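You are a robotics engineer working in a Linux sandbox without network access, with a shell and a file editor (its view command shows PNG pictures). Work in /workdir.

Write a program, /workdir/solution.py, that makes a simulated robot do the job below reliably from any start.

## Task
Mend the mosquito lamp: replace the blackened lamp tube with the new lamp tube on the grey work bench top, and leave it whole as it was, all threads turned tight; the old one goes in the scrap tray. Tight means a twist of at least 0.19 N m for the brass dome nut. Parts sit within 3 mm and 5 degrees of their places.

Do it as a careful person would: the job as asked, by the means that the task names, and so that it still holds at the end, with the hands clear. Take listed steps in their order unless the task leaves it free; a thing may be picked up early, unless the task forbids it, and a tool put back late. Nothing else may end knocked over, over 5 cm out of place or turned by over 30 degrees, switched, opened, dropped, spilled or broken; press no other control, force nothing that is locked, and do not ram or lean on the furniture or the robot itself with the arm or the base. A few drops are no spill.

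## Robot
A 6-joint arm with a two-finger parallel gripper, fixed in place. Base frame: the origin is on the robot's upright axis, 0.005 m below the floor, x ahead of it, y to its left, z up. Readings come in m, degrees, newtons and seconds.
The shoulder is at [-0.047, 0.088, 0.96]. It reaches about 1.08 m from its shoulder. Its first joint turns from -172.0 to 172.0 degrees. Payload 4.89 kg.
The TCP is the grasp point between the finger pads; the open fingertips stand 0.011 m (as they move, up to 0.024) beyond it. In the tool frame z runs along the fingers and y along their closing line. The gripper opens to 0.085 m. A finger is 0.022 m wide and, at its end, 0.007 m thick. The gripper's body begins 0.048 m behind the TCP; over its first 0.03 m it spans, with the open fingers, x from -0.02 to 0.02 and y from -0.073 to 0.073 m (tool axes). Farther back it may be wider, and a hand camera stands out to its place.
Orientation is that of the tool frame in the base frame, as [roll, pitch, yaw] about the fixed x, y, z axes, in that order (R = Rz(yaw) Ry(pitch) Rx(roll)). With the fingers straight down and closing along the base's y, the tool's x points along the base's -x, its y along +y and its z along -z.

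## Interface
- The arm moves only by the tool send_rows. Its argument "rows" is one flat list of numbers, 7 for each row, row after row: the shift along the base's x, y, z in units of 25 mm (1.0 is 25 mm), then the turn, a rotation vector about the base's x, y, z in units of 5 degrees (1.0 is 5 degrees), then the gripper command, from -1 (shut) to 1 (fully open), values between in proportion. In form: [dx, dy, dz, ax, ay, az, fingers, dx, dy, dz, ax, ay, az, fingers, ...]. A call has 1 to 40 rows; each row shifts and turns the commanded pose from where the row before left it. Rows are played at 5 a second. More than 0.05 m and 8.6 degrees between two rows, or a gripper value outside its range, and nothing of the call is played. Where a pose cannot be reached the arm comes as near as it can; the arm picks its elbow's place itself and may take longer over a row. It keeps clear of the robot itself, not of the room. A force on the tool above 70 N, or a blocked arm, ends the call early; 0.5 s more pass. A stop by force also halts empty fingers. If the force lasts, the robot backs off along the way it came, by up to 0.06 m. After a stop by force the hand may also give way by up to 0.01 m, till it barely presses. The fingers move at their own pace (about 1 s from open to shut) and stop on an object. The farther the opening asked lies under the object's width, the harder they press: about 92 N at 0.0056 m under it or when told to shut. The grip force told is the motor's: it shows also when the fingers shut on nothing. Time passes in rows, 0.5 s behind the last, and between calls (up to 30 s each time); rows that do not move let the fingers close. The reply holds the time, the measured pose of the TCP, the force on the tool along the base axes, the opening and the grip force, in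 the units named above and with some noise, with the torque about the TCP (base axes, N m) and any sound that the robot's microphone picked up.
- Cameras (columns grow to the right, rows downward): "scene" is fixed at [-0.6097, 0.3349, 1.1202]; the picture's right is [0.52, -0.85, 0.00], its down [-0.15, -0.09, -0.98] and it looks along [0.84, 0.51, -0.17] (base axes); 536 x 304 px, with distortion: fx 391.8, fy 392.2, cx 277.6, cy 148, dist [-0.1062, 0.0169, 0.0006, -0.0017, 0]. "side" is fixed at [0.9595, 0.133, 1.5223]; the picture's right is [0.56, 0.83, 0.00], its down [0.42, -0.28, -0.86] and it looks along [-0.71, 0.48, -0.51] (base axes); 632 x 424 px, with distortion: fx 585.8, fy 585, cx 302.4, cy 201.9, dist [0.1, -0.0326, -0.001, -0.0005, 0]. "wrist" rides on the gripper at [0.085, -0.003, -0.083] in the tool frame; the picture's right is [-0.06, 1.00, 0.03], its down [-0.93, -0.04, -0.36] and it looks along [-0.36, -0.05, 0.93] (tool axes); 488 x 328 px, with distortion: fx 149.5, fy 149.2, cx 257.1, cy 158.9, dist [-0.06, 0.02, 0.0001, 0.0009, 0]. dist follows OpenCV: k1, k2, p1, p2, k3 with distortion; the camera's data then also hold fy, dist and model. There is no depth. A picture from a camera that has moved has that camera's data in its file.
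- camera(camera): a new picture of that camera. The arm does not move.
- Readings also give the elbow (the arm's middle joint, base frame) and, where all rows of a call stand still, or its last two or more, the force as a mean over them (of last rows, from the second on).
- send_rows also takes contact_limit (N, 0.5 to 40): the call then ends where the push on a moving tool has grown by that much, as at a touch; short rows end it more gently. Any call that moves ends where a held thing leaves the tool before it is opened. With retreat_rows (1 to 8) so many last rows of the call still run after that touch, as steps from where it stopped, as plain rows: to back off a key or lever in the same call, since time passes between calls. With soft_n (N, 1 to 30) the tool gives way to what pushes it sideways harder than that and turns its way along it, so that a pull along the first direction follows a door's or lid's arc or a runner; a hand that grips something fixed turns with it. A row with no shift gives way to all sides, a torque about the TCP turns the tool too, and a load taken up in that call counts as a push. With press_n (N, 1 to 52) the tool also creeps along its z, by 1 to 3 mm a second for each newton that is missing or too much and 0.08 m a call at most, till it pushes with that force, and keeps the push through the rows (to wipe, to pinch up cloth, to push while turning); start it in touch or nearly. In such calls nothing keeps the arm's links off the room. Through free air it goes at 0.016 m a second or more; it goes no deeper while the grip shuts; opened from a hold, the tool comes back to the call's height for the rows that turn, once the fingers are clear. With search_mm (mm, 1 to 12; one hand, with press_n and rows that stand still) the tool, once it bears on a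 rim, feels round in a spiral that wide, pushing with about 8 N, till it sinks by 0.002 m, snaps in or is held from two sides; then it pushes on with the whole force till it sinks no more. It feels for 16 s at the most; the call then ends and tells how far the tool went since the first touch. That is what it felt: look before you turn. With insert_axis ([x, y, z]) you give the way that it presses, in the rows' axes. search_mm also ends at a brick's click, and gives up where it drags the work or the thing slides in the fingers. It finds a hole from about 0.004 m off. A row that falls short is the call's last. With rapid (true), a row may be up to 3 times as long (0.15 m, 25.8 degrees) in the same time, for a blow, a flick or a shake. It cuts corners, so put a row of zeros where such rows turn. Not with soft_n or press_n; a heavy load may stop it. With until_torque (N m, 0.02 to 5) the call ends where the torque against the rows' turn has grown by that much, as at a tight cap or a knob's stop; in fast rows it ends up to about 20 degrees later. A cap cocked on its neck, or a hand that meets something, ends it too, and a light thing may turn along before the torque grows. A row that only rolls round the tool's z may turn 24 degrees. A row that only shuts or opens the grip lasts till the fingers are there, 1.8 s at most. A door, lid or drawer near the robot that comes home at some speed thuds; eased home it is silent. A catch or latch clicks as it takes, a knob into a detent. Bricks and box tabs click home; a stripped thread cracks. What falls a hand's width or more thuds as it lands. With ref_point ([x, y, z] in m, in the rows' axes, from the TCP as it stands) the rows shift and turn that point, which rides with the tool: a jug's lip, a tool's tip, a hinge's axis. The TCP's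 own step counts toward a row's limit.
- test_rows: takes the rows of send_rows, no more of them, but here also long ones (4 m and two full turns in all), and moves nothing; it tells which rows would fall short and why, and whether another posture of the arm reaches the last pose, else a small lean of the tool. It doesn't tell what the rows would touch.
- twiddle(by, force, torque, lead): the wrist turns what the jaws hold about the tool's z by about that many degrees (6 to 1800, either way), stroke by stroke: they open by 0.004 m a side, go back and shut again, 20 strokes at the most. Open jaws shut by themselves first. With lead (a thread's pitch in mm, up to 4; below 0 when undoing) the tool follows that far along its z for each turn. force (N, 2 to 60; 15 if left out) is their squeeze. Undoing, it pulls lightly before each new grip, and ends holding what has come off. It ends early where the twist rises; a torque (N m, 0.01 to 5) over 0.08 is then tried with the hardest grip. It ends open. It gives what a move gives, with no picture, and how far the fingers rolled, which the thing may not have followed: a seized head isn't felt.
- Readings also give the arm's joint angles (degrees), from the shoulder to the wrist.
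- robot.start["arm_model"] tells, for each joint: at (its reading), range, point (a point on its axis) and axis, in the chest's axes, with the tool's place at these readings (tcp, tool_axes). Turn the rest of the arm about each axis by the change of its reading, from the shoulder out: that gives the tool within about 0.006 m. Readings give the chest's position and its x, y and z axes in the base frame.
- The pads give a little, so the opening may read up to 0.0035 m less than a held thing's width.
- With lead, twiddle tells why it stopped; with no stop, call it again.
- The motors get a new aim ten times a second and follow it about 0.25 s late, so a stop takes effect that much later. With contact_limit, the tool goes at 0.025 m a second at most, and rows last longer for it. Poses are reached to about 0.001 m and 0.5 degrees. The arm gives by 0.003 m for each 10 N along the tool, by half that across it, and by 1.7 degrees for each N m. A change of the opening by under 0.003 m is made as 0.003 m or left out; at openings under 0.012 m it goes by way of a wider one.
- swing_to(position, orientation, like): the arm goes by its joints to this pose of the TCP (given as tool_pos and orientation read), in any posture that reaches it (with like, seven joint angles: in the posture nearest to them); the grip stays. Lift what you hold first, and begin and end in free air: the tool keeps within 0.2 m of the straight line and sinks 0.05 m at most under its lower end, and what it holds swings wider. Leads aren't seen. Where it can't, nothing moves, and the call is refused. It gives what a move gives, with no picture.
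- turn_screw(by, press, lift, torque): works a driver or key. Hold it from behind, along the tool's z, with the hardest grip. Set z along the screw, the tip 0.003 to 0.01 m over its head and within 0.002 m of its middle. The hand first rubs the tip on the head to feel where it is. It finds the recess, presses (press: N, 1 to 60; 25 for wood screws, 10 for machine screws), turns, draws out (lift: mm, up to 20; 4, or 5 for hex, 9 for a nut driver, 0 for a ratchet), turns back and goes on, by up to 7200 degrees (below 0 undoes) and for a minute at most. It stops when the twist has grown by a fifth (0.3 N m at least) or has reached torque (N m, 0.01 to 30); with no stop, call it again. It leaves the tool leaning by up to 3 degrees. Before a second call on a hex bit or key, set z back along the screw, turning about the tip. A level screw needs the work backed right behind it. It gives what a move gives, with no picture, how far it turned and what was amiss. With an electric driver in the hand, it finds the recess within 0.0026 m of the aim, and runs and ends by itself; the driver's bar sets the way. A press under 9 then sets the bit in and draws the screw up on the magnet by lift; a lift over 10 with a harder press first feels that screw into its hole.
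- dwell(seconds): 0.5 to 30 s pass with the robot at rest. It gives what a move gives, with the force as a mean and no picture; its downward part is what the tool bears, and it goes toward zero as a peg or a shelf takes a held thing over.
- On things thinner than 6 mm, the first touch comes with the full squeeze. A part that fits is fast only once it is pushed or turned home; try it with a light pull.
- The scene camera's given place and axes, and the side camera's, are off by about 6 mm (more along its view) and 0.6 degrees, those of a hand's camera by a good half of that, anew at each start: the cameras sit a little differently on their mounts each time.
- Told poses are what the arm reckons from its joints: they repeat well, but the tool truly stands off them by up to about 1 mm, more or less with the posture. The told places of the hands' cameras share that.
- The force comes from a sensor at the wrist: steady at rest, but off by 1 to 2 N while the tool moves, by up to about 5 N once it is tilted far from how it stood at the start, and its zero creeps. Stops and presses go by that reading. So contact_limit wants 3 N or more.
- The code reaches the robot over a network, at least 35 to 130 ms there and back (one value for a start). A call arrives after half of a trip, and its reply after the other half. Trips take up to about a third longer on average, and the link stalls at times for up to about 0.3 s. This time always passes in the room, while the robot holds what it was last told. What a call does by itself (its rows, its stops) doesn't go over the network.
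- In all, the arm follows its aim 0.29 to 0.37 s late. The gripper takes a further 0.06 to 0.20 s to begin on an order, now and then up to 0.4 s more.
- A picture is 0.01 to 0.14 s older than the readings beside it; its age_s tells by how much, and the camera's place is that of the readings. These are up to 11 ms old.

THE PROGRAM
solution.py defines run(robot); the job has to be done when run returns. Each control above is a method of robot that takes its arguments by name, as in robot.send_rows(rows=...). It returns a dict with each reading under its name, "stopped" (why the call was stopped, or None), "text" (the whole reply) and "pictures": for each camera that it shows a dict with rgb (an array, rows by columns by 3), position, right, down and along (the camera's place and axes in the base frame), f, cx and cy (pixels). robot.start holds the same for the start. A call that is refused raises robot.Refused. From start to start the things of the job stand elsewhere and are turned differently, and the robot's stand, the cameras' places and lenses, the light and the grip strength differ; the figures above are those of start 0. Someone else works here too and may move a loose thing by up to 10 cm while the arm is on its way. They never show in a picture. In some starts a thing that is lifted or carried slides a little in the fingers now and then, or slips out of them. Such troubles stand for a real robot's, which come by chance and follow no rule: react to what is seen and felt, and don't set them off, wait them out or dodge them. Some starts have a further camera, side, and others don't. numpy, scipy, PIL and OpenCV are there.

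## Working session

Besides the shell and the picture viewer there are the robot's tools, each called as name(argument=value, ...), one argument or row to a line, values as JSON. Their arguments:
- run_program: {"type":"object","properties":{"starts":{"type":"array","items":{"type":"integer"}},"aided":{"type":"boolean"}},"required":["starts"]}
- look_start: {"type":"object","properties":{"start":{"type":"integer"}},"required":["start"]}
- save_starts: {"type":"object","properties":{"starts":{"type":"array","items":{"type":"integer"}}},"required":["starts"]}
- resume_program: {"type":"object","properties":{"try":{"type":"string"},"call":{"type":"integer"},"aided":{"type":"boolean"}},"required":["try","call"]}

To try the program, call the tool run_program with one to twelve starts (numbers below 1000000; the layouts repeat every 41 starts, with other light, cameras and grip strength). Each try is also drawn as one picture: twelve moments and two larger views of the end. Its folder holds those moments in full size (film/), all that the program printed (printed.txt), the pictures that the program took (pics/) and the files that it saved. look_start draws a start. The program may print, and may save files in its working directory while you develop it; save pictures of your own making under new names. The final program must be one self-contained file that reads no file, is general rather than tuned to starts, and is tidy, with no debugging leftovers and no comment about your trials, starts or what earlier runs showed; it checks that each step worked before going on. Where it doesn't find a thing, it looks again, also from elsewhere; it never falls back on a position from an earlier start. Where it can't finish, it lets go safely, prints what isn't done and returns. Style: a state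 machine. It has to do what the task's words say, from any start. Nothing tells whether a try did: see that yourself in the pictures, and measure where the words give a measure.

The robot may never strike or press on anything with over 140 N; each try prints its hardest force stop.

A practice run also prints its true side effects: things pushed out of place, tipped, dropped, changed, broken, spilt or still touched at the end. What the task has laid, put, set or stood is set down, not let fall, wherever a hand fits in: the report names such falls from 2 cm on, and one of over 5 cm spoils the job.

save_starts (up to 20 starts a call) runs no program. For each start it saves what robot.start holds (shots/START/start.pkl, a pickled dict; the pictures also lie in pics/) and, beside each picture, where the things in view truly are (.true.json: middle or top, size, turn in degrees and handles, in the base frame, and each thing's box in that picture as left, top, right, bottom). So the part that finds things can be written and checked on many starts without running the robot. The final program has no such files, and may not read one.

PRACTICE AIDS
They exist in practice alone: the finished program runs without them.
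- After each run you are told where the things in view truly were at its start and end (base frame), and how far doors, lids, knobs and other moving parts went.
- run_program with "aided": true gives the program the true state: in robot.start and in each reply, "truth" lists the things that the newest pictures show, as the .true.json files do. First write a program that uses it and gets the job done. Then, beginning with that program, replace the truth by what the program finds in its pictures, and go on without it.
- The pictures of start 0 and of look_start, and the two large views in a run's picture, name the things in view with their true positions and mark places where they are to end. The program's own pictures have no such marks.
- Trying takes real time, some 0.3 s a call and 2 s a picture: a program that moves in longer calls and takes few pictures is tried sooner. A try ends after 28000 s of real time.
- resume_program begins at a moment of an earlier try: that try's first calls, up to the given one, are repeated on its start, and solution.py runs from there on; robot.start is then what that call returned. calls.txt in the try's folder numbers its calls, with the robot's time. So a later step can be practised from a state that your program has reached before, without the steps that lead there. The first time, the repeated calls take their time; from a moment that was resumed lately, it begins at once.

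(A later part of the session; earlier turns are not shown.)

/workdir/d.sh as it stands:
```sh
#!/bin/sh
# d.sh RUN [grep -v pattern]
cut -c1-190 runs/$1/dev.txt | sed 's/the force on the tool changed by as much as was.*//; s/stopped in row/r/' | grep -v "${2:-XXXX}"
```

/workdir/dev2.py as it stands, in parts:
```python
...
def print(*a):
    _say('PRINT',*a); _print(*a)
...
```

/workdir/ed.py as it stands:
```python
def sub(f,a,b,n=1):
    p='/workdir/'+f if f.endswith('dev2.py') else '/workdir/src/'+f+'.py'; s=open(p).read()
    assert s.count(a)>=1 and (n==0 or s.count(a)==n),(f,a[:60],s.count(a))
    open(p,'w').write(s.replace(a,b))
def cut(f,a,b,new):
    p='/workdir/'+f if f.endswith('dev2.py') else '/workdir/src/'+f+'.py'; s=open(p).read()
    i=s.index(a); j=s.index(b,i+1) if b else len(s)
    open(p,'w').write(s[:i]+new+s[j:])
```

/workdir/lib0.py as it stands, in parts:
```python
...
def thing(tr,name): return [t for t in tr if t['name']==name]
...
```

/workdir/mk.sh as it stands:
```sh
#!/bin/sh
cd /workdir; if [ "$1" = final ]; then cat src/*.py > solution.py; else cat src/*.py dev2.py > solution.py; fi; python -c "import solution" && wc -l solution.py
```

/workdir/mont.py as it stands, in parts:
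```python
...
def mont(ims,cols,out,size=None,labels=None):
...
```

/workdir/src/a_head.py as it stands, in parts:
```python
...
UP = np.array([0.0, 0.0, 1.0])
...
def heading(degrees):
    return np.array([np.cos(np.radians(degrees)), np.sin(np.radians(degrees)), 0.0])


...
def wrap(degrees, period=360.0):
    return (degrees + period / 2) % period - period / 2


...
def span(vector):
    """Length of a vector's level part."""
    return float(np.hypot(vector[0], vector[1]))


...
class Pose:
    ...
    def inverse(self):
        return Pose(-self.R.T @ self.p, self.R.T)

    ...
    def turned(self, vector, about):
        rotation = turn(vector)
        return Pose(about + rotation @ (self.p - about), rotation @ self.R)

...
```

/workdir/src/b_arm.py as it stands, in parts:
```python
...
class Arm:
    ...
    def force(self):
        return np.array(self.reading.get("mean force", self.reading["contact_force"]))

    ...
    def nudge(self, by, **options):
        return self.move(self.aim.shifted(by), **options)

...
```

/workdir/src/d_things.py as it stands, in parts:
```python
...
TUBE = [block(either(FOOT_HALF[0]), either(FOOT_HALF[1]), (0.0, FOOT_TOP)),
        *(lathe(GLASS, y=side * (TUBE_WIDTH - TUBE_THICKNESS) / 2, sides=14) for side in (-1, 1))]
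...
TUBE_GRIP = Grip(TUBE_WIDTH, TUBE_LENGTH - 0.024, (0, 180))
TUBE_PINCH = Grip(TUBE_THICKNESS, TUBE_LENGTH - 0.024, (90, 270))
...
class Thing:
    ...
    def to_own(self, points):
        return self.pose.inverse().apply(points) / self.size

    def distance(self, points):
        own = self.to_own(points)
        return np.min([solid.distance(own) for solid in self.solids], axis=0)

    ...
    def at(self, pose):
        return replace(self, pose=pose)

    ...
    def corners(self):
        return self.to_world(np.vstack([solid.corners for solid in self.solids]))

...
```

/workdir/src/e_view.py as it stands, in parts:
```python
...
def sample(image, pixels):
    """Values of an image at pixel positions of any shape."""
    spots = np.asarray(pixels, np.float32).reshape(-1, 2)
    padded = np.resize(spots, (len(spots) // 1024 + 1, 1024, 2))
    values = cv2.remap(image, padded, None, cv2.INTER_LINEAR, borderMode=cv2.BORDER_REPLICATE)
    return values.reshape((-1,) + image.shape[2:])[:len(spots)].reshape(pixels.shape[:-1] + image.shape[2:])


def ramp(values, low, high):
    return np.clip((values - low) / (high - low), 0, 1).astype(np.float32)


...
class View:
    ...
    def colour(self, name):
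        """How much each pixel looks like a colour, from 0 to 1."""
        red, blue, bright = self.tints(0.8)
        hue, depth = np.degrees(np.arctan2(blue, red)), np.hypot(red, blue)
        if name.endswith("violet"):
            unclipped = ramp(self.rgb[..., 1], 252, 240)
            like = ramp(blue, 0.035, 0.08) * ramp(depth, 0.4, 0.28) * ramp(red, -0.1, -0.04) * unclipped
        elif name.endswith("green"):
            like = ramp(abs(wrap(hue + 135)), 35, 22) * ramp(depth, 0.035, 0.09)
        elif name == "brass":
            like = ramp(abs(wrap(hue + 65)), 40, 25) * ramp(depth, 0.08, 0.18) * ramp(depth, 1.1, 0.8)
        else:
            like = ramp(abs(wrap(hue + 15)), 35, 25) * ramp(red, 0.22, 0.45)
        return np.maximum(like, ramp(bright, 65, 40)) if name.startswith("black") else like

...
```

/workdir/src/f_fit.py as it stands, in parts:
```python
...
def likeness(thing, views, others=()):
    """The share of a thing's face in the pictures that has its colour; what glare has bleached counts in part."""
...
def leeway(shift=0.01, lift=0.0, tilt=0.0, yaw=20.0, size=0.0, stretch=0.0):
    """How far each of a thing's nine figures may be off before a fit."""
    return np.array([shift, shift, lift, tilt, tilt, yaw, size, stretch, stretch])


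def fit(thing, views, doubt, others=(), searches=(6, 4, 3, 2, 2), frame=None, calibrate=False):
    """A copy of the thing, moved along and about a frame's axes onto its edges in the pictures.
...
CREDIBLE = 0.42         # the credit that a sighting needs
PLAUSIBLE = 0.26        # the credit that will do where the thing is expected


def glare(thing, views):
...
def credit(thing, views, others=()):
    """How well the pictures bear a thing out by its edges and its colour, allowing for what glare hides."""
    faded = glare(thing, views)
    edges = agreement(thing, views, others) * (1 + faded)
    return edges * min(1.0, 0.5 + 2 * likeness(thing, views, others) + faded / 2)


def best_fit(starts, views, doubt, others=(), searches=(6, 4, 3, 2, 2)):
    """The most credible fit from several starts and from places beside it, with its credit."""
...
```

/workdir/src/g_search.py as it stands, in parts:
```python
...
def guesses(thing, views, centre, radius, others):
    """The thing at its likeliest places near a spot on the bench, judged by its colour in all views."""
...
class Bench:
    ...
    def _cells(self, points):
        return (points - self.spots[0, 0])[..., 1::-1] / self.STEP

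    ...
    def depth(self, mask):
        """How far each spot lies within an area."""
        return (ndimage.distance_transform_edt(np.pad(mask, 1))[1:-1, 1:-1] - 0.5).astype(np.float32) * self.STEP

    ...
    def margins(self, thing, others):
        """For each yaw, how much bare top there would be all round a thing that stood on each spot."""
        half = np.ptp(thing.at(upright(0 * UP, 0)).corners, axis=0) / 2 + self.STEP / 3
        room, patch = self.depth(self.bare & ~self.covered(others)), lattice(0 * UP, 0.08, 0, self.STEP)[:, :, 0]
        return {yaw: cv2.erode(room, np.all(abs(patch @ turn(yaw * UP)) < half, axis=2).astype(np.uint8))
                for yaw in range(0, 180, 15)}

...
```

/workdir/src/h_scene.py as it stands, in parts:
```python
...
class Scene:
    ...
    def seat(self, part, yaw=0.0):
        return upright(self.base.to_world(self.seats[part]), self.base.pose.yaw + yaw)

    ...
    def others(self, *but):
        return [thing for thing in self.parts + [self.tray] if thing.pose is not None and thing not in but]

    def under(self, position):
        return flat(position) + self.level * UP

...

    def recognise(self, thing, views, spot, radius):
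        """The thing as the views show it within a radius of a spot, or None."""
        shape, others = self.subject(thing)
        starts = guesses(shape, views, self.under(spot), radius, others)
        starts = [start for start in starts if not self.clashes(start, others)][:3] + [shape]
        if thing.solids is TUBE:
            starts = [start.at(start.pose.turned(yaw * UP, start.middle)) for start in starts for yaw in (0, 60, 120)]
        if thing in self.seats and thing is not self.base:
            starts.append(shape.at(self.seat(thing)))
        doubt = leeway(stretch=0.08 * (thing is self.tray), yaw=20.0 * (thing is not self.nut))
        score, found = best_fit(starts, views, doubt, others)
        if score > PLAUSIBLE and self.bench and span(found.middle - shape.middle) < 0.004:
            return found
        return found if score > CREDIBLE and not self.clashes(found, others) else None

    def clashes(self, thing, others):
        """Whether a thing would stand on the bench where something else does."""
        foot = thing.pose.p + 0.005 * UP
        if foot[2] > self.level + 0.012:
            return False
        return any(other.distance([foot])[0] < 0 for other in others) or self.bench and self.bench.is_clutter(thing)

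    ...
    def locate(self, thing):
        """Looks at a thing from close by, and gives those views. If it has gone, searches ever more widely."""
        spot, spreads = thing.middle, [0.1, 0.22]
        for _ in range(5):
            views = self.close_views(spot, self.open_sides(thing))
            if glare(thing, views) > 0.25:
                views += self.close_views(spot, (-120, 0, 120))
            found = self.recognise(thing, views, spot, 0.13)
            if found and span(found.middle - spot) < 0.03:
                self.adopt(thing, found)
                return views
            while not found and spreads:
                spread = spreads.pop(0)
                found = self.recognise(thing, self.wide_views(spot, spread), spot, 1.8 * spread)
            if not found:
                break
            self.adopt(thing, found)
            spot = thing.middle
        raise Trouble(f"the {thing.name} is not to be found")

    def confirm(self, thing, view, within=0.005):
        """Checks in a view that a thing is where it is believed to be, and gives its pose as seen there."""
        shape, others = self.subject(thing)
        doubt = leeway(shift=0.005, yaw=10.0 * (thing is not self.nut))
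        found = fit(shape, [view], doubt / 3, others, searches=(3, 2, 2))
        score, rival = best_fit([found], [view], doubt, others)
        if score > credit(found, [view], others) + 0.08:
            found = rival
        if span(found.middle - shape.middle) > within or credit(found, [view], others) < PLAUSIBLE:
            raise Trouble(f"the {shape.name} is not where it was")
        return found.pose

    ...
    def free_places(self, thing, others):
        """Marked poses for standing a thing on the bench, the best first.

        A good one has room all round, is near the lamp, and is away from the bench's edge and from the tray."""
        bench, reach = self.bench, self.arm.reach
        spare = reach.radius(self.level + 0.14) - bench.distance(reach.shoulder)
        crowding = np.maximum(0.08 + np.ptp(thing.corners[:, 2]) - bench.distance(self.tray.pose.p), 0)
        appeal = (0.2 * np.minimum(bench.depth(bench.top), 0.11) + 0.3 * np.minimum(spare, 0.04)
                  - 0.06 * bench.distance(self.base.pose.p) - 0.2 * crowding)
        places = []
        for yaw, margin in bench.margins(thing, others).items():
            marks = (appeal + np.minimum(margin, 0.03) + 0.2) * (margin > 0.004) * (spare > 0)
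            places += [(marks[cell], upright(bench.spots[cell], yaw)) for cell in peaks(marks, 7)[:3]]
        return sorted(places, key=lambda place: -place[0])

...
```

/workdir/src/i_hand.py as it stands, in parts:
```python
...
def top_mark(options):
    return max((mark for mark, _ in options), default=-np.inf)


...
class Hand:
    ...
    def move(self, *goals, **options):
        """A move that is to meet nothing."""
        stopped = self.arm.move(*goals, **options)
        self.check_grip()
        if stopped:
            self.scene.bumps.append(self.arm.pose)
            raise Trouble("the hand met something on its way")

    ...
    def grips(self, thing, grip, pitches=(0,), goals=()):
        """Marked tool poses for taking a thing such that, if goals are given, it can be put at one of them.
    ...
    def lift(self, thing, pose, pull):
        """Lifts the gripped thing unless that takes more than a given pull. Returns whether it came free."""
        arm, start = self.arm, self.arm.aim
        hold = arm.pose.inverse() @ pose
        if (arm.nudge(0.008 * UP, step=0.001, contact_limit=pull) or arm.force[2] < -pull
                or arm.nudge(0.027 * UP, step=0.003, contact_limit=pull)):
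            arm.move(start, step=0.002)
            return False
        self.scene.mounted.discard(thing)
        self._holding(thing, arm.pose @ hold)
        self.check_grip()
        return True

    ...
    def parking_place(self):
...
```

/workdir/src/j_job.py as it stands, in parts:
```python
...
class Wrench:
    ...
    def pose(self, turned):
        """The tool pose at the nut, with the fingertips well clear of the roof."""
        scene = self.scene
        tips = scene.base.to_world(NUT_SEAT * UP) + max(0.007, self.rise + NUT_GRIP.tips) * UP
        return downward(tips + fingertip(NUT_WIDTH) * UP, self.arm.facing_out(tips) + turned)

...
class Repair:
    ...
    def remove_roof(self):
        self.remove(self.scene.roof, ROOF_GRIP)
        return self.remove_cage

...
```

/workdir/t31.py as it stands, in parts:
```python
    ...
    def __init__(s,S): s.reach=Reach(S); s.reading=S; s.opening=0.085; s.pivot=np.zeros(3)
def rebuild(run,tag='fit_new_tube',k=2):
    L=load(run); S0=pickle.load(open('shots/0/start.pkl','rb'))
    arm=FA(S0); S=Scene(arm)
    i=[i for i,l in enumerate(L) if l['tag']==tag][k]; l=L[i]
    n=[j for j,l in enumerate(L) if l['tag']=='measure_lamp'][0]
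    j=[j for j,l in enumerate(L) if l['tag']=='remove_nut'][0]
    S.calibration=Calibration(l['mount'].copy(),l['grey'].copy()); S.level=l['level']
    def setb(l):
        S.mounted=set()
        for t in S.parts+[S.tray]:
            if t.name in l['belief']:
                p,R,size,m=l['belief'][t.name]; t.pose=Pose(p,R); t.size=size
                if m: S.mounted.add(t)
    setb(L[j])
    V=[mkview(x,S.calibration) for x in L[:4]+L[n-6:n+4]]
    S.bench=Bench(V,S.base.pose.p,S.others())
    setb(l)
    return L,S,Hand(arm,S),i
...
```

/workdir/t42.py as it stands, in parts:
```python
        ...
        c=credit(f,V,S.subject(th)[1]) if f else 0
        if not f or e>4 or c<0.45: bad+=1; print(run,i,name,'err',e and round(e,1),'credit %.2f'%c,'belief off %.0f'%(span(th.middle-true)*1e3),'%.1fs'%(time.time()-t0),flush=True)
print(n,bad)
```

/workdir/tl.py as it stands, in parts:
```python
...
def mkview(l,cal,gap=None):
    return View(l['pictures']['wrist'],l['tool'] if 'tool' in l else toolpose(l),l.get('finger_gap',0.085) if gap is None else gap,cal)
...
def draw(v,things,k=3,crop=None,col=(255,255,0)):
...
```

View /workdir/v/a.png

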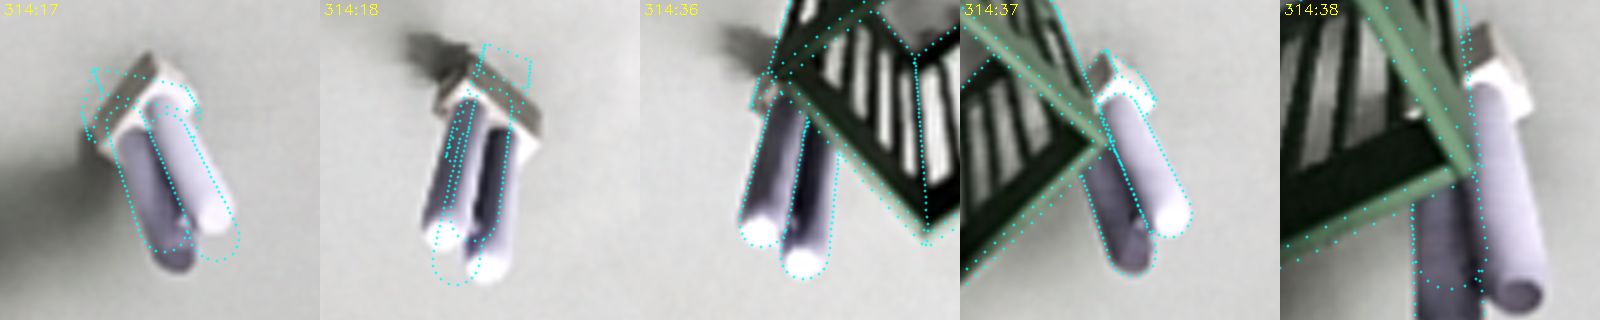

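```bash
cd /workdir; cat > t53.py <<'E'
from t31 import *
runs=[r.split('/')[-1] for p in sys.argv[1:] for r in sorted(glob.glob('runs/'+p))]
for run in runs:
    L,S,H,i=rebuild(run,'remove_cage',1)
    l=L[i]; S.arm.reading=l; H.held=S.cage; H.hold=S.arm.pose.inverse()@S.cage.pose
    g=H.parking_place(); S.cage.pose=g
    B=S.bench; c=tuple(np.round(B._cells(g.p)[::-1]).astype(int))
    m=B.margins(S.cage,S.others(S.cage))[int(round(g.yaw))%180][c]
    le=[o for gr in (TUBE_GRIP,TUBE_PINCH) for o in H.grips(S.new_tube,gr,range(-35,36,5))]
    print(run[9:],'tube %.0f tray %.0f lamp %.0f edge %.0f margin %.0f mark %.0f'%(1e3*span(g.p-S.new_tube.pose.p),1e3*span(g.p-S.tray.pose.p),1e3*span(g.p-S.base.pose.p),1e3*B.depth(B.top)[c],1e3*m,1e3*top_mark(le)),flush=True)
E
python3 t53.py '047*' '045*' > o1.txt
cat > /tmp/e.py <<'E'
import sys; sys.path.insert(0,'/workdir')
from ed import *
sub('h_scene','''        A good one has room all round, is near the lamp, and is away from the bench's edge and from the tray."""
''','''        A good one has room all round, is near the lamp, and is away from the edge, the tray and the new tube."""
''')
sub('h_scene','''        crowding = np.maximum(0.08 + np.ptp(thing.corners[:, 2]) - bench.distance(self.tray.pose.p), 0)
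''','''        crowding = sum(weight * np.maximum(room + np.ptp(thing.corners[:, 2]) - bench.distance(other.pose.p), 0)
                       for other, room, weight in ((self.tray, 0.08, 0.2), (self.new_tube, 0.015, 0.3)))
''')
sub('h_scene','- 0.2 * crowding)','- crowding)')
sub('h_scene','''        if score > PLAUSIBLE and self.bench and span(found.middle - shape.middle) < 0.004:
            return found
''','''        stayed = fit(shape, views, doubt / 3, others, searches=(3, 2, 2))
        if self.bench and credit(stayed, views, others) > max(PLAUSIBLE, score - CLEARLY):
            return stayed
''')
sub('h_scene','others) + 0.08:','others) + CLEARLY:')
sub('f_fit','''where the thing is expected
''','''where the thing is expected
CLEARLY = 0.08          # by how much another place has to beat the expected one
''')
sub('i_hand','''        if (arm.nudge(0.008 * UP, step=0.001, contact_limit=pull) or arm.force[2] < -pull
                or arm.nudge(0.027 * UP, step=0.003, contact_limit=pull)):
            arm.move(start, step=0.002)
            return False
''','''        stopped = (arm.nudge(0.008 * UP, step=0.001, contact_limit=pull) or arm.force[2] < -pull
                   or arm.nudge(0.027 * UP, step=0.003, contact_limit=pull))
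        if stopped and arm.squeeze > 3:
            arm.move(start, step=0.002)
            return False
''')
E
python3 /tmp/e.py; python3 t53.py '047*' '045*' > o2.txt; paste o1.txt o2.txt; awk 'length>120' src/*.py
```

```text
301 tube 102 tray 324 lamp 243 edge 287 margin 36 mark -6	301 tube 128 tray 347 lamp 268 edge 262 margin 28 mark -1
307 tube 174 tray 187 lamp 121 edge 263 margin 32 mark -3	307 tube 174 tray 187 lamp 121 edge 263 margin 32 mark -3
308 tube 119 tray 242 lamp 151 edge 112 margin 36 mark -1	308 tube 126 tray 248 lamp 151 edge 111 margin 30 mark -1
309 tube 206 tray 378 lamp 142 edge 92 margin 28 mark -6	309 tube 206 tray 378 lamp 142 edge 92 margin 28 mark -6
310 tube 457 tray 315 lamp 238 edge 81 margin 30 mark -4	310 tube 457 tray 315 lamp 238 edge 81 margin 30 mark -4
311 tube 305 tray 282 lamp 240 edge 304 margin 30 mark -2	311 tube 305 tray 282 lamp 240 edge 304 margin 30 mark -2
312 tube 83 tray 268 lamp 160 edge 75 margin 28 mark -12	312 tube 337 tray 254 lamp 168 edge 60 margin 28 mark -4
313 tube 239 tray 339 lamp 178 edge 105 margin 28 mark -6	313 tube 239 tray 339 lamp 178 edge 105 margin 28 mark -6
314 tube 77 tray 286 lamp 127 edge 217 margin 12 mark -14	314 tube 295 tray 224 lamp 118 edge 60 margin 20 mark -2
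315 tube 150 tray 299 lamp 241 edge 84 margin 28 mark -2	315 tube 150 tray 299 lamp 241 edge 84 margin 28 mark -2
316 tube 186 tray 271 lamp 137 edge 87 margin 29 mark -1	316 tube 186 tray 271 lamp 137 edge 87 margin 29 mark -1
317 tube 153 tray 205 lamp 120 edge 196 margin 32 mark -11	317 tube 153 tray 205 lamp 120 edge 196 margin 32 mark -11
166 tube 103 tray 189 lamp 148 edge 161 margin 36 mark -3	166 tube 128 tray 213 lamp 162 edge 171 margin 30 mark -2
173 tube 230 tray 206 lamp 138 edge 92 margin 28 mark -4	173 tube 230 tray 206 lamp 138 edge 92 margin 28 mark -4
297 tube 232 tray 251 lamp 147 edge 236 margin 29 mark -0	297 tube 232 tray 251 lamp 147 edge 236 margin 29 mark -0
298 tube 211 tray 329 lamp 160 edge 98 margin 28 mark -0	298 tube 211 tray 329 lamp 160 edge 98 margin 28 mark -0
299 tube 92 tray 253 lamp 194 edge 142 margin 30 mark -4	299 tube 112 tray 274 lamp 219 edge 145 margin 30 mark -1
300 tube 82 tray 216 lamp 229 edge 81 margin 30 mark -7	300 tube 127 tray 247 lamp 280 edge 83 margin 32 mark -0
301 tube 102 tray 324 lamp 243 edge 284 margin 36 mark -6	301 tube 155 tray 362 lamp 295 edge 234 margin 32 mark -1
302 tube 97 tray 309 lamp 184 edge 124 margin 32 mark -4	302 tube 118 tray 331 lamp 206 edge 108 margin 30 mark -2
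303 tube 132 tray 312 lamp 170 edge 292 margin 30 mark -1	303 tube 132 tray 312 lamp 170 edge 292 margin 30 mark -1
304 tube 121 tray 255 lamp 153 edge 111 margin 28 mark -1	304 tube 133 tray 253 lamp 142 edge 98 margin 28 mark -1
305 tube 232 tray 238 lamp 155 edge 178 margin 36 mark -1	305 tube 232 tray 238 lamp 155 edge 178 margin 36 mark -1
306 tube 187 tray 211 lamp 144 edge 161 margin 32 mark -1	306 tube 187 tray 211 lamp 144 edge 161 margin 32 mark -1
```

```bash
cd /workdir; (timeout 550 python3 t42.py '047*' '045_start30[02]' > o1.txt &  timeout 550 python3 t42.py '047*' m > o2.txt; wait); cat o1.txt o2.txt
```

```text
047_start313 31 scrap tray err 4.7 credit 0.70 belief off 5 0.5s
80 1
047_start308 51 roof err 197.8 credit 0.46 belief off 83 1.2s
047_start311 58 dome nut err None credit 0.00 belief off 19 2.1s
61 2
```

```bash
cd /workdir; cat > t54.py <<'E'
from t31 import *
run,i,name=sys.argv[1],int(sys.argv[2]),sys.argv[3]
L,S,H,_=rebuild(run,'fit_new_tube',0); l=L[i]
S.mounted=set()
for t in S.parts+[S.tray]:
    if t.name in l['belief']:
        p,R,size,mo=l['belief'][t.name]; t.pose=Pose(p,R); t.size=size
        if mo: S.mounted.add(t)
for t in S.mounted: S.seats[t]=S.base.to_own(t.pose.p)
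th=[t for t in S.parts+[S.tray] if t.name==name][0]
V=[mkview(x,S.calibration) for x in L[i-1:i+1]]; o=S.others(th)
print('true',credit(th,V,o),S.clashes(th,o),sample(S.bench.cluttered,S.bench._cells(th.middle)),likeness(th,S.bench.views))
for ang in (0,90,180,270):
    G=guesses(th,V,S.under(th.middle+0.083*heading(ang)),0.13,o)
    print(ang,[('%.0f'%(1e3*span(g.middle-th.middle)),'%.0f'%wrap(g.pose.yaw-th.pose.yaw,180),bool(S.clashes(g,o)),'%.2f'%best_fit([g],V,leeway(),o)[0]) for g in G])
ims=[draw(v,[th],3,(th.middle,130,130),col=(0,255,255)) for v in V]
for v in V:
    v.rgb=np.repeat(v.colour(th.colour)[...,None]*255,3,2); ims.append(draw(v,[],3,(th.middle,130,130)))
mont(ims,4,sys.argv[4])
E
python3 t54.py 047_start308 51 roof v/a.png; python3 t54.py 047_start311 58 "dome nut" v/b.png
```

```text
true 0.5507430574896971 False 0.0 0.022446490824222565
0 [('14', '-29', False, '0.22')]
90 [('16', '-29', False, '0.24')]
180 [('15', '-29', False, '0.22')]
270 [('9', '-29', False, '0.18')]
true 0.30758707263112256 False 0.0 0.0011349531123414636
0 [('86', '-45', True, '0.38'), ('73', '-30', True, '0.35'), ('127', '-45', True, '0.34'), ('113', '-45', True, '0.31'), ('92', '-30', True, '0.36'), ('124', '-60', True, '0.45')]
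90 [('104', '-75', True, '0.34'), ('74', '-30', True, '0.35'), ('123', '-60', True, '0.45'), ('12', '-30', False, '0.48'), ('239', '-60', True, '0.49'), ('100', '-60', True, '0.31')]
180 [('85', '-45', True, '0.38'), ('101', '-75', True, '0.35'), ('126', '-45', True, '0.34'), ('71', '-60', True, '0.35'), ('91', '-30', True, '0.37'), ('124', '-45', True, '0.46')]
270 [('85', '-45', True, '0.38'), ('102', '-75', True, '0.34'), ('73', '-60', True, '0.37'), ('125', '-45', True, '0.34'), ('115', '-45', True, '0.31'), ('90', '-45', True, '0.37')]
```

View /workdir/v/a.png

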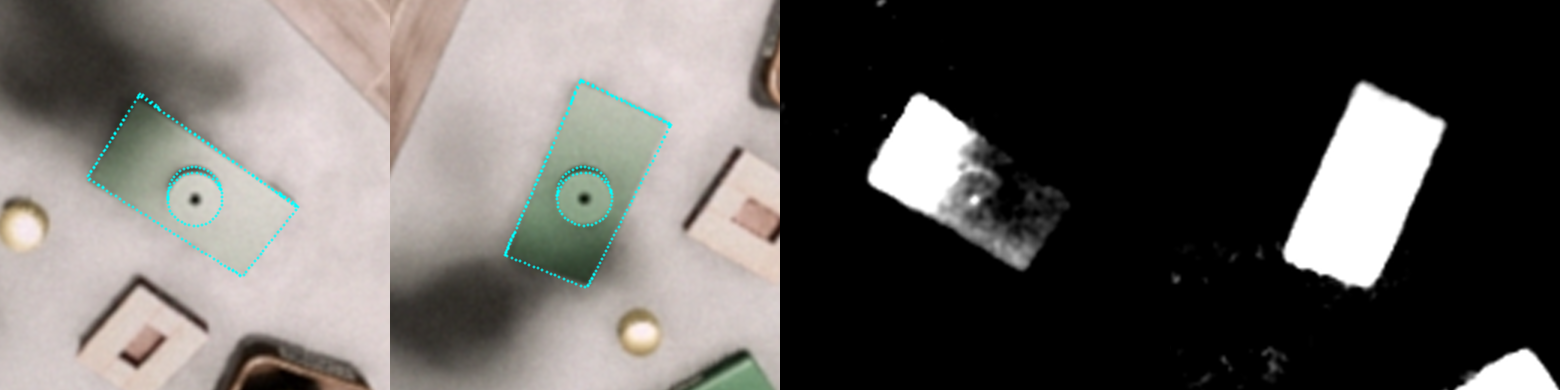

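View /workdir/v/b.png

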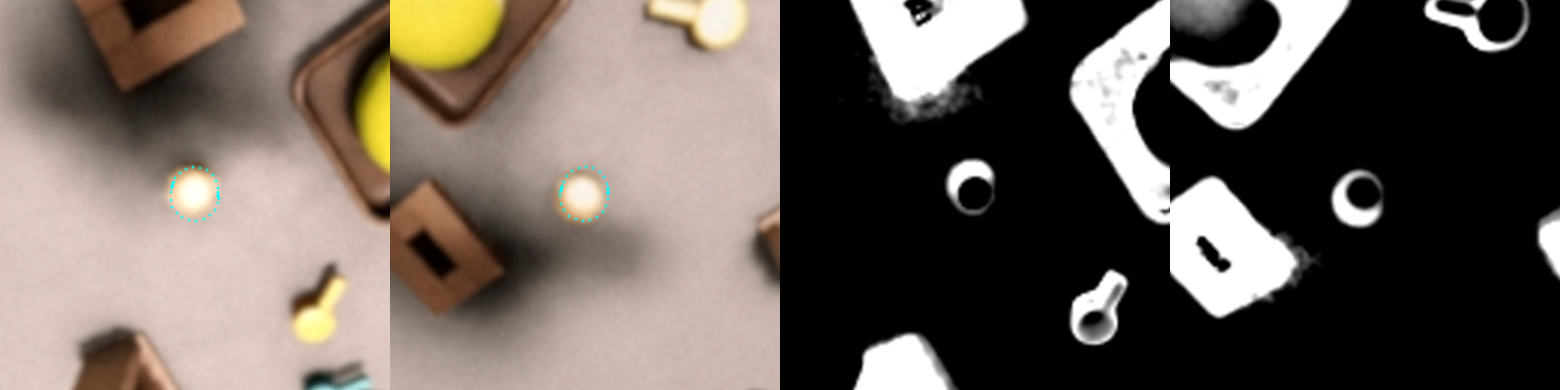

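```bash
cd /workdir; cat > /tmp/e.py <<'E'
import sys; sys.path.insert(0,'/workdir')
from ed import *
sub('h_scene','''[:3] + [shape]
        if thing.solids is TUBE:
            starts = [start.at(start.pose.turned(yaw * UP, start.middle)) for start in starts for yaw in (0, 60, 120)]
        if thing in self.seats and thing is not self.base:
''','''[:3] + [shape]
        yaws = (0, 45, 90, 135) if thing.solids is TUBE else (0,) if thing is self.nut else (-25, 0, 25)
        starts = [start.at(start.pose.turned(yaw * UP, start.middle)) for start in starts for yaw in yaws]
        if thing in self.seats and span(thing.pose.p - self.seat(thing).p) < 0.04:
''')
sub('g_search','7)[:6]]','7)[:40]]')
sub('e_view','''ramp(depth, 1.1, 0.8)
''','''ramp(depth, 1.1, 0.8)
            like = np.maximum(like, self.bleached * cv2.morphologyEx(like, cv2.MORPH_CLOSE, np.ones((13, 13))))
''')
E
python3 /tmp/e.py; sed -i 's/if not f or e>4 or c<0.45/if not f or e>4 or c<0.45 or T and name!="dome nut" and abs(wrap(f.pose.yaw-T["yaw"],180))>5/' t42.py;  (timeout 570 python3 t42.py '031*' '039*' '043*' m > o1.txt &  timeout 570 python3 t42.py '047*' '045*' '042*' m > o2.txt; wait); cat o1.txt o2.txt
```

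```text
031_start30 56 roof err None credit 0.00 belief off 66 0.9s
031_start89 44 cage err 1.4 credit 0.47 belief off 47 3.1s
039_start270 58 dome nut err 2.0 credit 0.44 belief off 30 1.8s
039_start270 60 dome nut err None credit 0.00 belief off 197 1.0s
039_start270 64 dome nut err None credit 0.00 belief off 175 1.2s
039_start270 70 dome nut err None credit 0.00 belief off 153 1.7s
039_start270 72 dome nut err None credit 0.00 belief off 50 1.3s
043_start291 31 scrap tray err 5.0 credit 0.85 belief off 45 0.8s
043_start295 37 new tube err 0.4 credit 0.55 belief off 43 1.1s
043_start297 44 new tube err None credit 0.00 belief off 63 1.0s
043_start297 50 new tube err None credit 0.00 belief off 58 3.7s
043_start297 56 new tube err None credit 0.00 belief off 99 3.4s
043_start297 58 new tube err None credit 0.00 belief off 20 1.0s
043_start297 62 new tube err None credit 0.00 belief off 88 1.2s
043_start297 68 new tube err None credit 0.00 belief off 67 2.7s
043_start297 70 new tube err None credit 0.00 belief off 25 1.5s
043_start297 75 new tube err None credit 0.00 belief off 34 0.8s
043_start297 80 new tube err None credit 0.00 belief off 73 1.4s
043_start297 86 new tube err None credit 0.00 belief off 45 2.8s
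043_start297 88 new tube err None credit 0.00 belief off 69 0.9s
043_start297 94 new tube err None credit 0.00 belief off 83 2.8s
043_start297 96 new tube err None credit 0.00 belief off 77 1.2s
043_start297 100 new tube err None credit 0.00 belief off 94 0.9s
043_start297 106 new tube err None credit 0.00 belief off 30 2.2s
043_start297 108 new tube err None credit 0.00 belief off 86 1.4s
043_start297 114 new tube err None credit 0.00 belief off 49 2.7s
180 26
045_start301 41 blackened tube err None credit 0.00 belief off 34 2.1s
045_start302 70 dome nut err 4.2 credit 0.51 belief off 71 0.6s
042_start166 52 new tube err None credit 0.00 belief off 10 0.9s
042_start166 90 dome nut err 4.7 credit 0.47 belief off 92 0.5s
042_start190 21 dome nut err None credit 0.00 belief off 1417 0.5s
042_start190 27 dome nut err None credit 0.00 belief off 1442 2.6s
042_start190 33 dome nut err None credit 0.00 belief off 1416 1.2s
042_start190 63 dome nut err None credit 0.00 belief off 1434 0.8s
042_start190 69 dome nut err None credit 0.00 belief off 1421 0.6s
042_start190 75 dome nut err None credit 0.00 belief off 1461 1.9s
042_start190 93 dome nut err None credit 0.00 belief off 1382 0.7s
042_start190 99 dome nut err None credit 0.00 belief off 1475 0.4s
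042_start190 105 dome nut err None credit 0.00 belief off 1372 1.9s
042_start190 109 dome nut err None credit 0.00 belief off 1420 0.8s
042_start190 115 dome nut err None credit 0.00 belief off 1433 1.0s
042_start190 121 dome nut err None credit 0.00 belief off 1468 1.2s
042_start190 125 dome nut err None credit 0.00 belief off 1438 0.8s
042_start190 131 dome nut err None credit 0.00 belief off 1428 1.0s
042_start190 137 dome nut err None credit 0.00 belief off 1370 1.8s
042_start190 141 dome nut err None credit 0.00 belief off 1451 0.4s
042_start190 147 dome nut err None credit 0.00 belief off 1452 0.4s
042_start190 153 dome nut err None credit 0.00 belief off 1410 1.2s
042_start190 157 dome nut err None credit 0.00 belief off 1450 0.8s
042_start190 163 dome nut err None credit 0.00 belief off 1441 1.5s
042_start190 169 dome nut err None credit 0.00 belief off 1461 1.3s
042_start190 173 dome nut err None credit 0.00 belief off 1435 0.3s
042_start190 179 dome nut err None credit 0.00 belief off 1354 2.4s
042_start190 185 dome nut err None credit 0.00 belief off 1425 2.4s
042_start213 73 dome nut err 4.3 credit 0.48 belief off 30 0.9s
042_start233 73 dome nut err 5.3 credit 0.53 belief off 24 0.5s
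042_start251 73 dome nut err 4.3 credit 0.52 belief off 20 0.8s
042_start270 44 dome nut err None credit 0.00 belief off 88 1.7s
198 32
```

```bash
cd /workdir; python3 t54.py 031_start30 56 roof v/a1.png | cut -c1-300; python3 t54.py 042_start270 44 "dome nut" v/a2.png| cut -c1-300; python3 t54.py 042_start166 52 "new tube" v/a3.png| cut -c1-300; python3 t54.py 042_start233 73 "dome nut" v/a4.png| cut -c1-300;  python3 -c "
import cv2,numpy as np
cv2.imwrite('v/a.png',cv2.resize(np.vstack([cv2.imread('v/a%d.png'%i) for i in (1,2,3,4)]),None,fx=0.75,fy=0.75,interpolation=cv2.INTER_AREA))"; ./d.sh 042_start270 | grep "pic 44"; ./d.sh 042_start233 | grep -A3 "pic 73"
```

```text
true 0.5296911343108996 False 0.0 0.09638852626085281
0 [('35', '0', False, '0.31')]
90 [('32', '0', False, '0.32')]
180 [('37', '0', False, '0.31')]
270 [('32', '0', False, '0.32')]
true 0.3485292409991933 False 0.0 0.0
0 [('8', '-90', False, '0.30'), ('101', '45', True, '0.27')]
90 [('114', '30', True, '0.55'), ('122', '30', True, '0.28'), ('101', '45', True, '0.28'), ('9', '30', False, '0.36')]
180 [('114', '30', True, '0.55'), ('155', '-90', True, '0.23'), ('116', '-90', True, '0.28'), ('112', '45', True, '0.29'), ('126', '30', True, '0.28'), ('6', '30', False, '0.36'), ('76', '-90', True, '0.43')]
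270 [('155', '-90', True, '0.24'), ('110', '-90', True, '0.27'), ('108', '30', True, '0.56'), ('123', '45', True, '0.28'), ('11', '30', False, '0.37'), ('76', '-90', True, '0.43')]
true 0.48470711830251956 False 0.0 0.03121783956885338
0 [('9', '74', False, '0.39')]
90 [('4', '-1', False, '0.53')]
180 [('11', '74', False, '0.39')]
270 [('10', '74', False, '0.39'), ('186', '-1', True, '0.56'), ('157', '-1', True, '0.48')]
true 0.615562279860574 False 0.0 0.12631429731845856
0 [('3', '90', False, '0.53'), ('129', '90', False, '0.33')]
90 [('4', '90', False, '0.53'), ('141', '90', True, '0.39'), ('130', '90', False, '0.29')]
180 [('5', '90', False, '0.53'), ('170', '90', True, '0.34')]
270 [('4', '90', False, '0.53'), ('132', '90', False, '0.21'), ('211', '90', False, '0.31'), ('187', '90', False, '0.23'), ('130', '90', False, '0.31')]
 529.7 #234   recognise dome nut pic 44 2 0.35/0.31@0 0.30/0.43@6 0.29/0.43@6 0.27/0.19@7 ERR[-1.0 -0.6 -1.1] yaw 0.0 tilt 0.0/0
 848.2 #362   recognise dome nut pic 73 2 0.52/0.63@0 0.52/0.63@0 0.35/0.02@202 0.31/0.37@124 ERR[5.1 -1.7 -0.5] yaw 0.0 tilt 0.0/0
 848.2 #362   take dome nut mark -15 pitch 0
 859.0 #365   confirm dome nut pic 74 0.74 0.74/0.98@0 d [-3.9 0.8] 0.0 ERR[1.2 -0.9 -0.5] yaw 0.0 tilt 0.0/0
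 869.2 #370   close dome nut gap-w 0.3 24.4 [0.01 0.09 0.55] j6 -3
```

View /workdir/v/a.png

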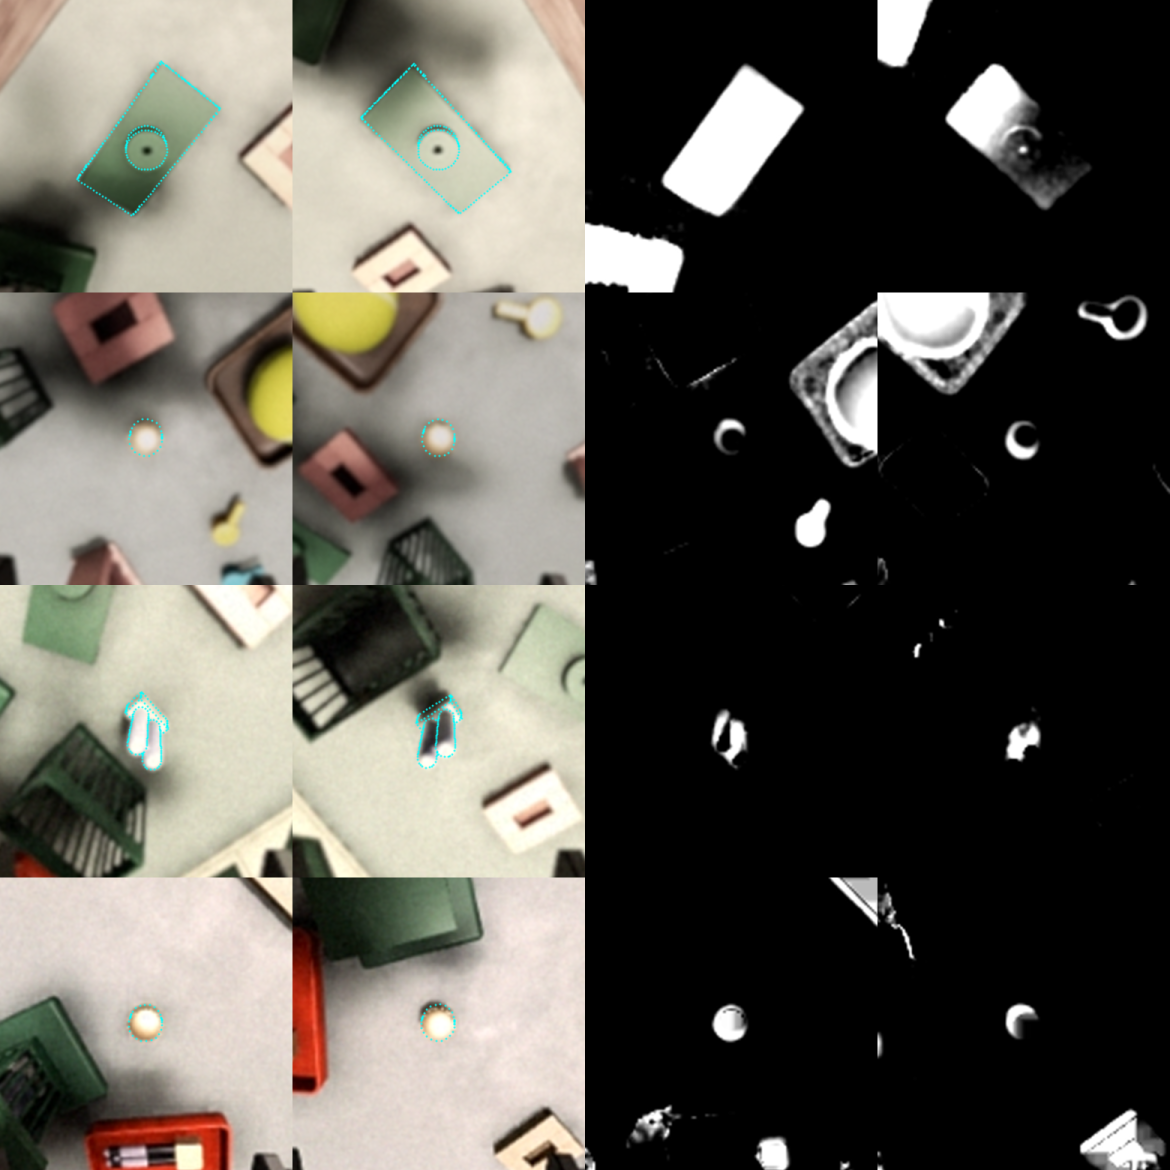

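```bash
cd /workdir; cat > /tmp/e.py <<'E'
import sys; sys.path.insert(0,'/workdir')
from ed import *
sub('h_scene','def recognise(self, thing, views, spot, radius):','def recognise(self, thing, views, spot, radius, enough=CREDIBLE):')
sub('h_scene','return found if score > CREDIBLE and','return found if score > enough and')
sub('h_scene','''            if not found:
                break
''','''            found = found or self.bench and self.recognise(thing, views, spot, 0.13, PLAUSIBLE)
            if not found:
                break
''')
sub('h_scene','''        """Looks at a thing from close by, and gives those views. If it has gone, searches ever more widely."""
''','''        """Looks at a thing from close by, and gives those views.

        If it has gone, searches ever more widely, and at last follows up a faint sighting."""
''')
E
python3 /tmp/e.py; ./mk.sh; python3 -c "import solution"; awk 'length>120' src/*.py; sed -n '/def recognise/,/def confirm/p' src/h_scene.py
```

```text
1839 solution.py
    def recognise(self, thing, views, spot, radius, enough=CREDIBLE):
        """The thing as the views show it within a radius of a spot, or None."""
        shape, others = self.subject(thing)
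        starts = guesses(shape, views, self.under(spot), radius, others)
        starts = [start for start in starts if not self.clashes(start, others)][:3] + [shape]
        yaws = (0, 45, 90, 135) if thing.solids is TUBE else (0,) if thing is self.nut else (-25, 0, 25)
        starts = [start.at(start.pose.turned(yaw * UP, start.middle)) for start in starts for yaw in yaws]
        if thing in self.seats and span(thing.pose.p - self.seat(thing).p) < 0.04:
            starts.append(shape.at(self.seat(thing)))
        doubt = leeway(stretch=0.08 * (thing is self.tray), yaw=20.0 * (thing is not self.nut))
        score, found = best_fit(starts, views, doubt, others)
        stayed = fit(shape, views, doubt / 3, others, searches=(3, 2, 2))
        if self.bench and credit(stayed, views, others) > max(PLAUSIBLE, score - CLEARLY):
            return stayed
        return found if score > enough and not self.clashes(found, others) else None

    def clashes(self, thing, others):
        """Whether a thing would stand on the bench where something else does."""
        foot = thing.pose.p + 0.005 * UP
        if foot[2] > self.level + 0.012:
            return False
        return any(other.distance([foot])[0] < 0 for other in others) or self.bench and self.bench.is_clutter(thing)

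    def adopt(self, thing, found):
        """Takes over a sighting. The things look the same when turned half round, so the nearer way round is kept."""
        pose = found.pose
        if thing.pose is not None and pose.R[:, 0] @ thing.pose.R[:, 0] < 0:
            pose = pose @ upright(0 * UP, 180)
        if thing is self.base:
            unmoved = span(pose.p - thing.pose.p) < 0.002
            self.place_lamp(Pose(thing.pose.p, pose.R) if unmoved else pose)
            return
        thing.pose, thing.size = pose, found.size
        self.mounted.discard(thing)
        if thing in self.seats and np.linalg.norm(pose.p - self.seat(thing).p) < 0.004:
            self.mounted.add(thing)

    def open_sides(self, thing):
        """Two turns of the wrist at which the other things hide a thing least."""
        shape, others = self.subject(thing)

        def unseen(turned):
            eye = self.under(shape.middle) + 0.085 * heading(self.arm.facing_out(shape.middle) + turned) + 0.29 * UP
            return sum(other.hides(eye, shape.corners, 0.005).mean() for other in others)
        return min(((middle - 50, middle + 50) for middle in (0, -45, 45, -90, 90)),
                   key=lambda turns: round(sum(map(unseen, turns)), 1))

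    def locate(self, thing):
        """Looks at a thing from close by, and gives those views.

        If it has gone, searches ever more widely, and at last follows up a faint sighting."""
        spot, spreads = thing.middle, [0.1, 0.22]
        for _ in range(5):
            views = self.close_views(spot, self.open_sides(thing))
            if glare(thing, views) > 0.25:
                views += self.close_views(spot, (-120, 0, 120))
            found = self.recognise(thing, views, spot, 0.13)
            if found and span(found.middle - spot) < 0.03:
                self.adopt(thing, found)
                return views
            while not found and spreads:
                spread = spreads.pop(0)
                found = self.recognise(thing, self.wide_views(spot, spread), spot, 1.8 * spread)
            found = found or self.bench and self.recognise(thing, views, spot, 0.13, PLAUSIBLE)
            if not found:
                break
            self.adopt(thing, found)
            spot = thing.middle
        raise Trouble(f"the {thing.name} is not to be found")

    def confirm(self, thing, view, within=0.005):
```

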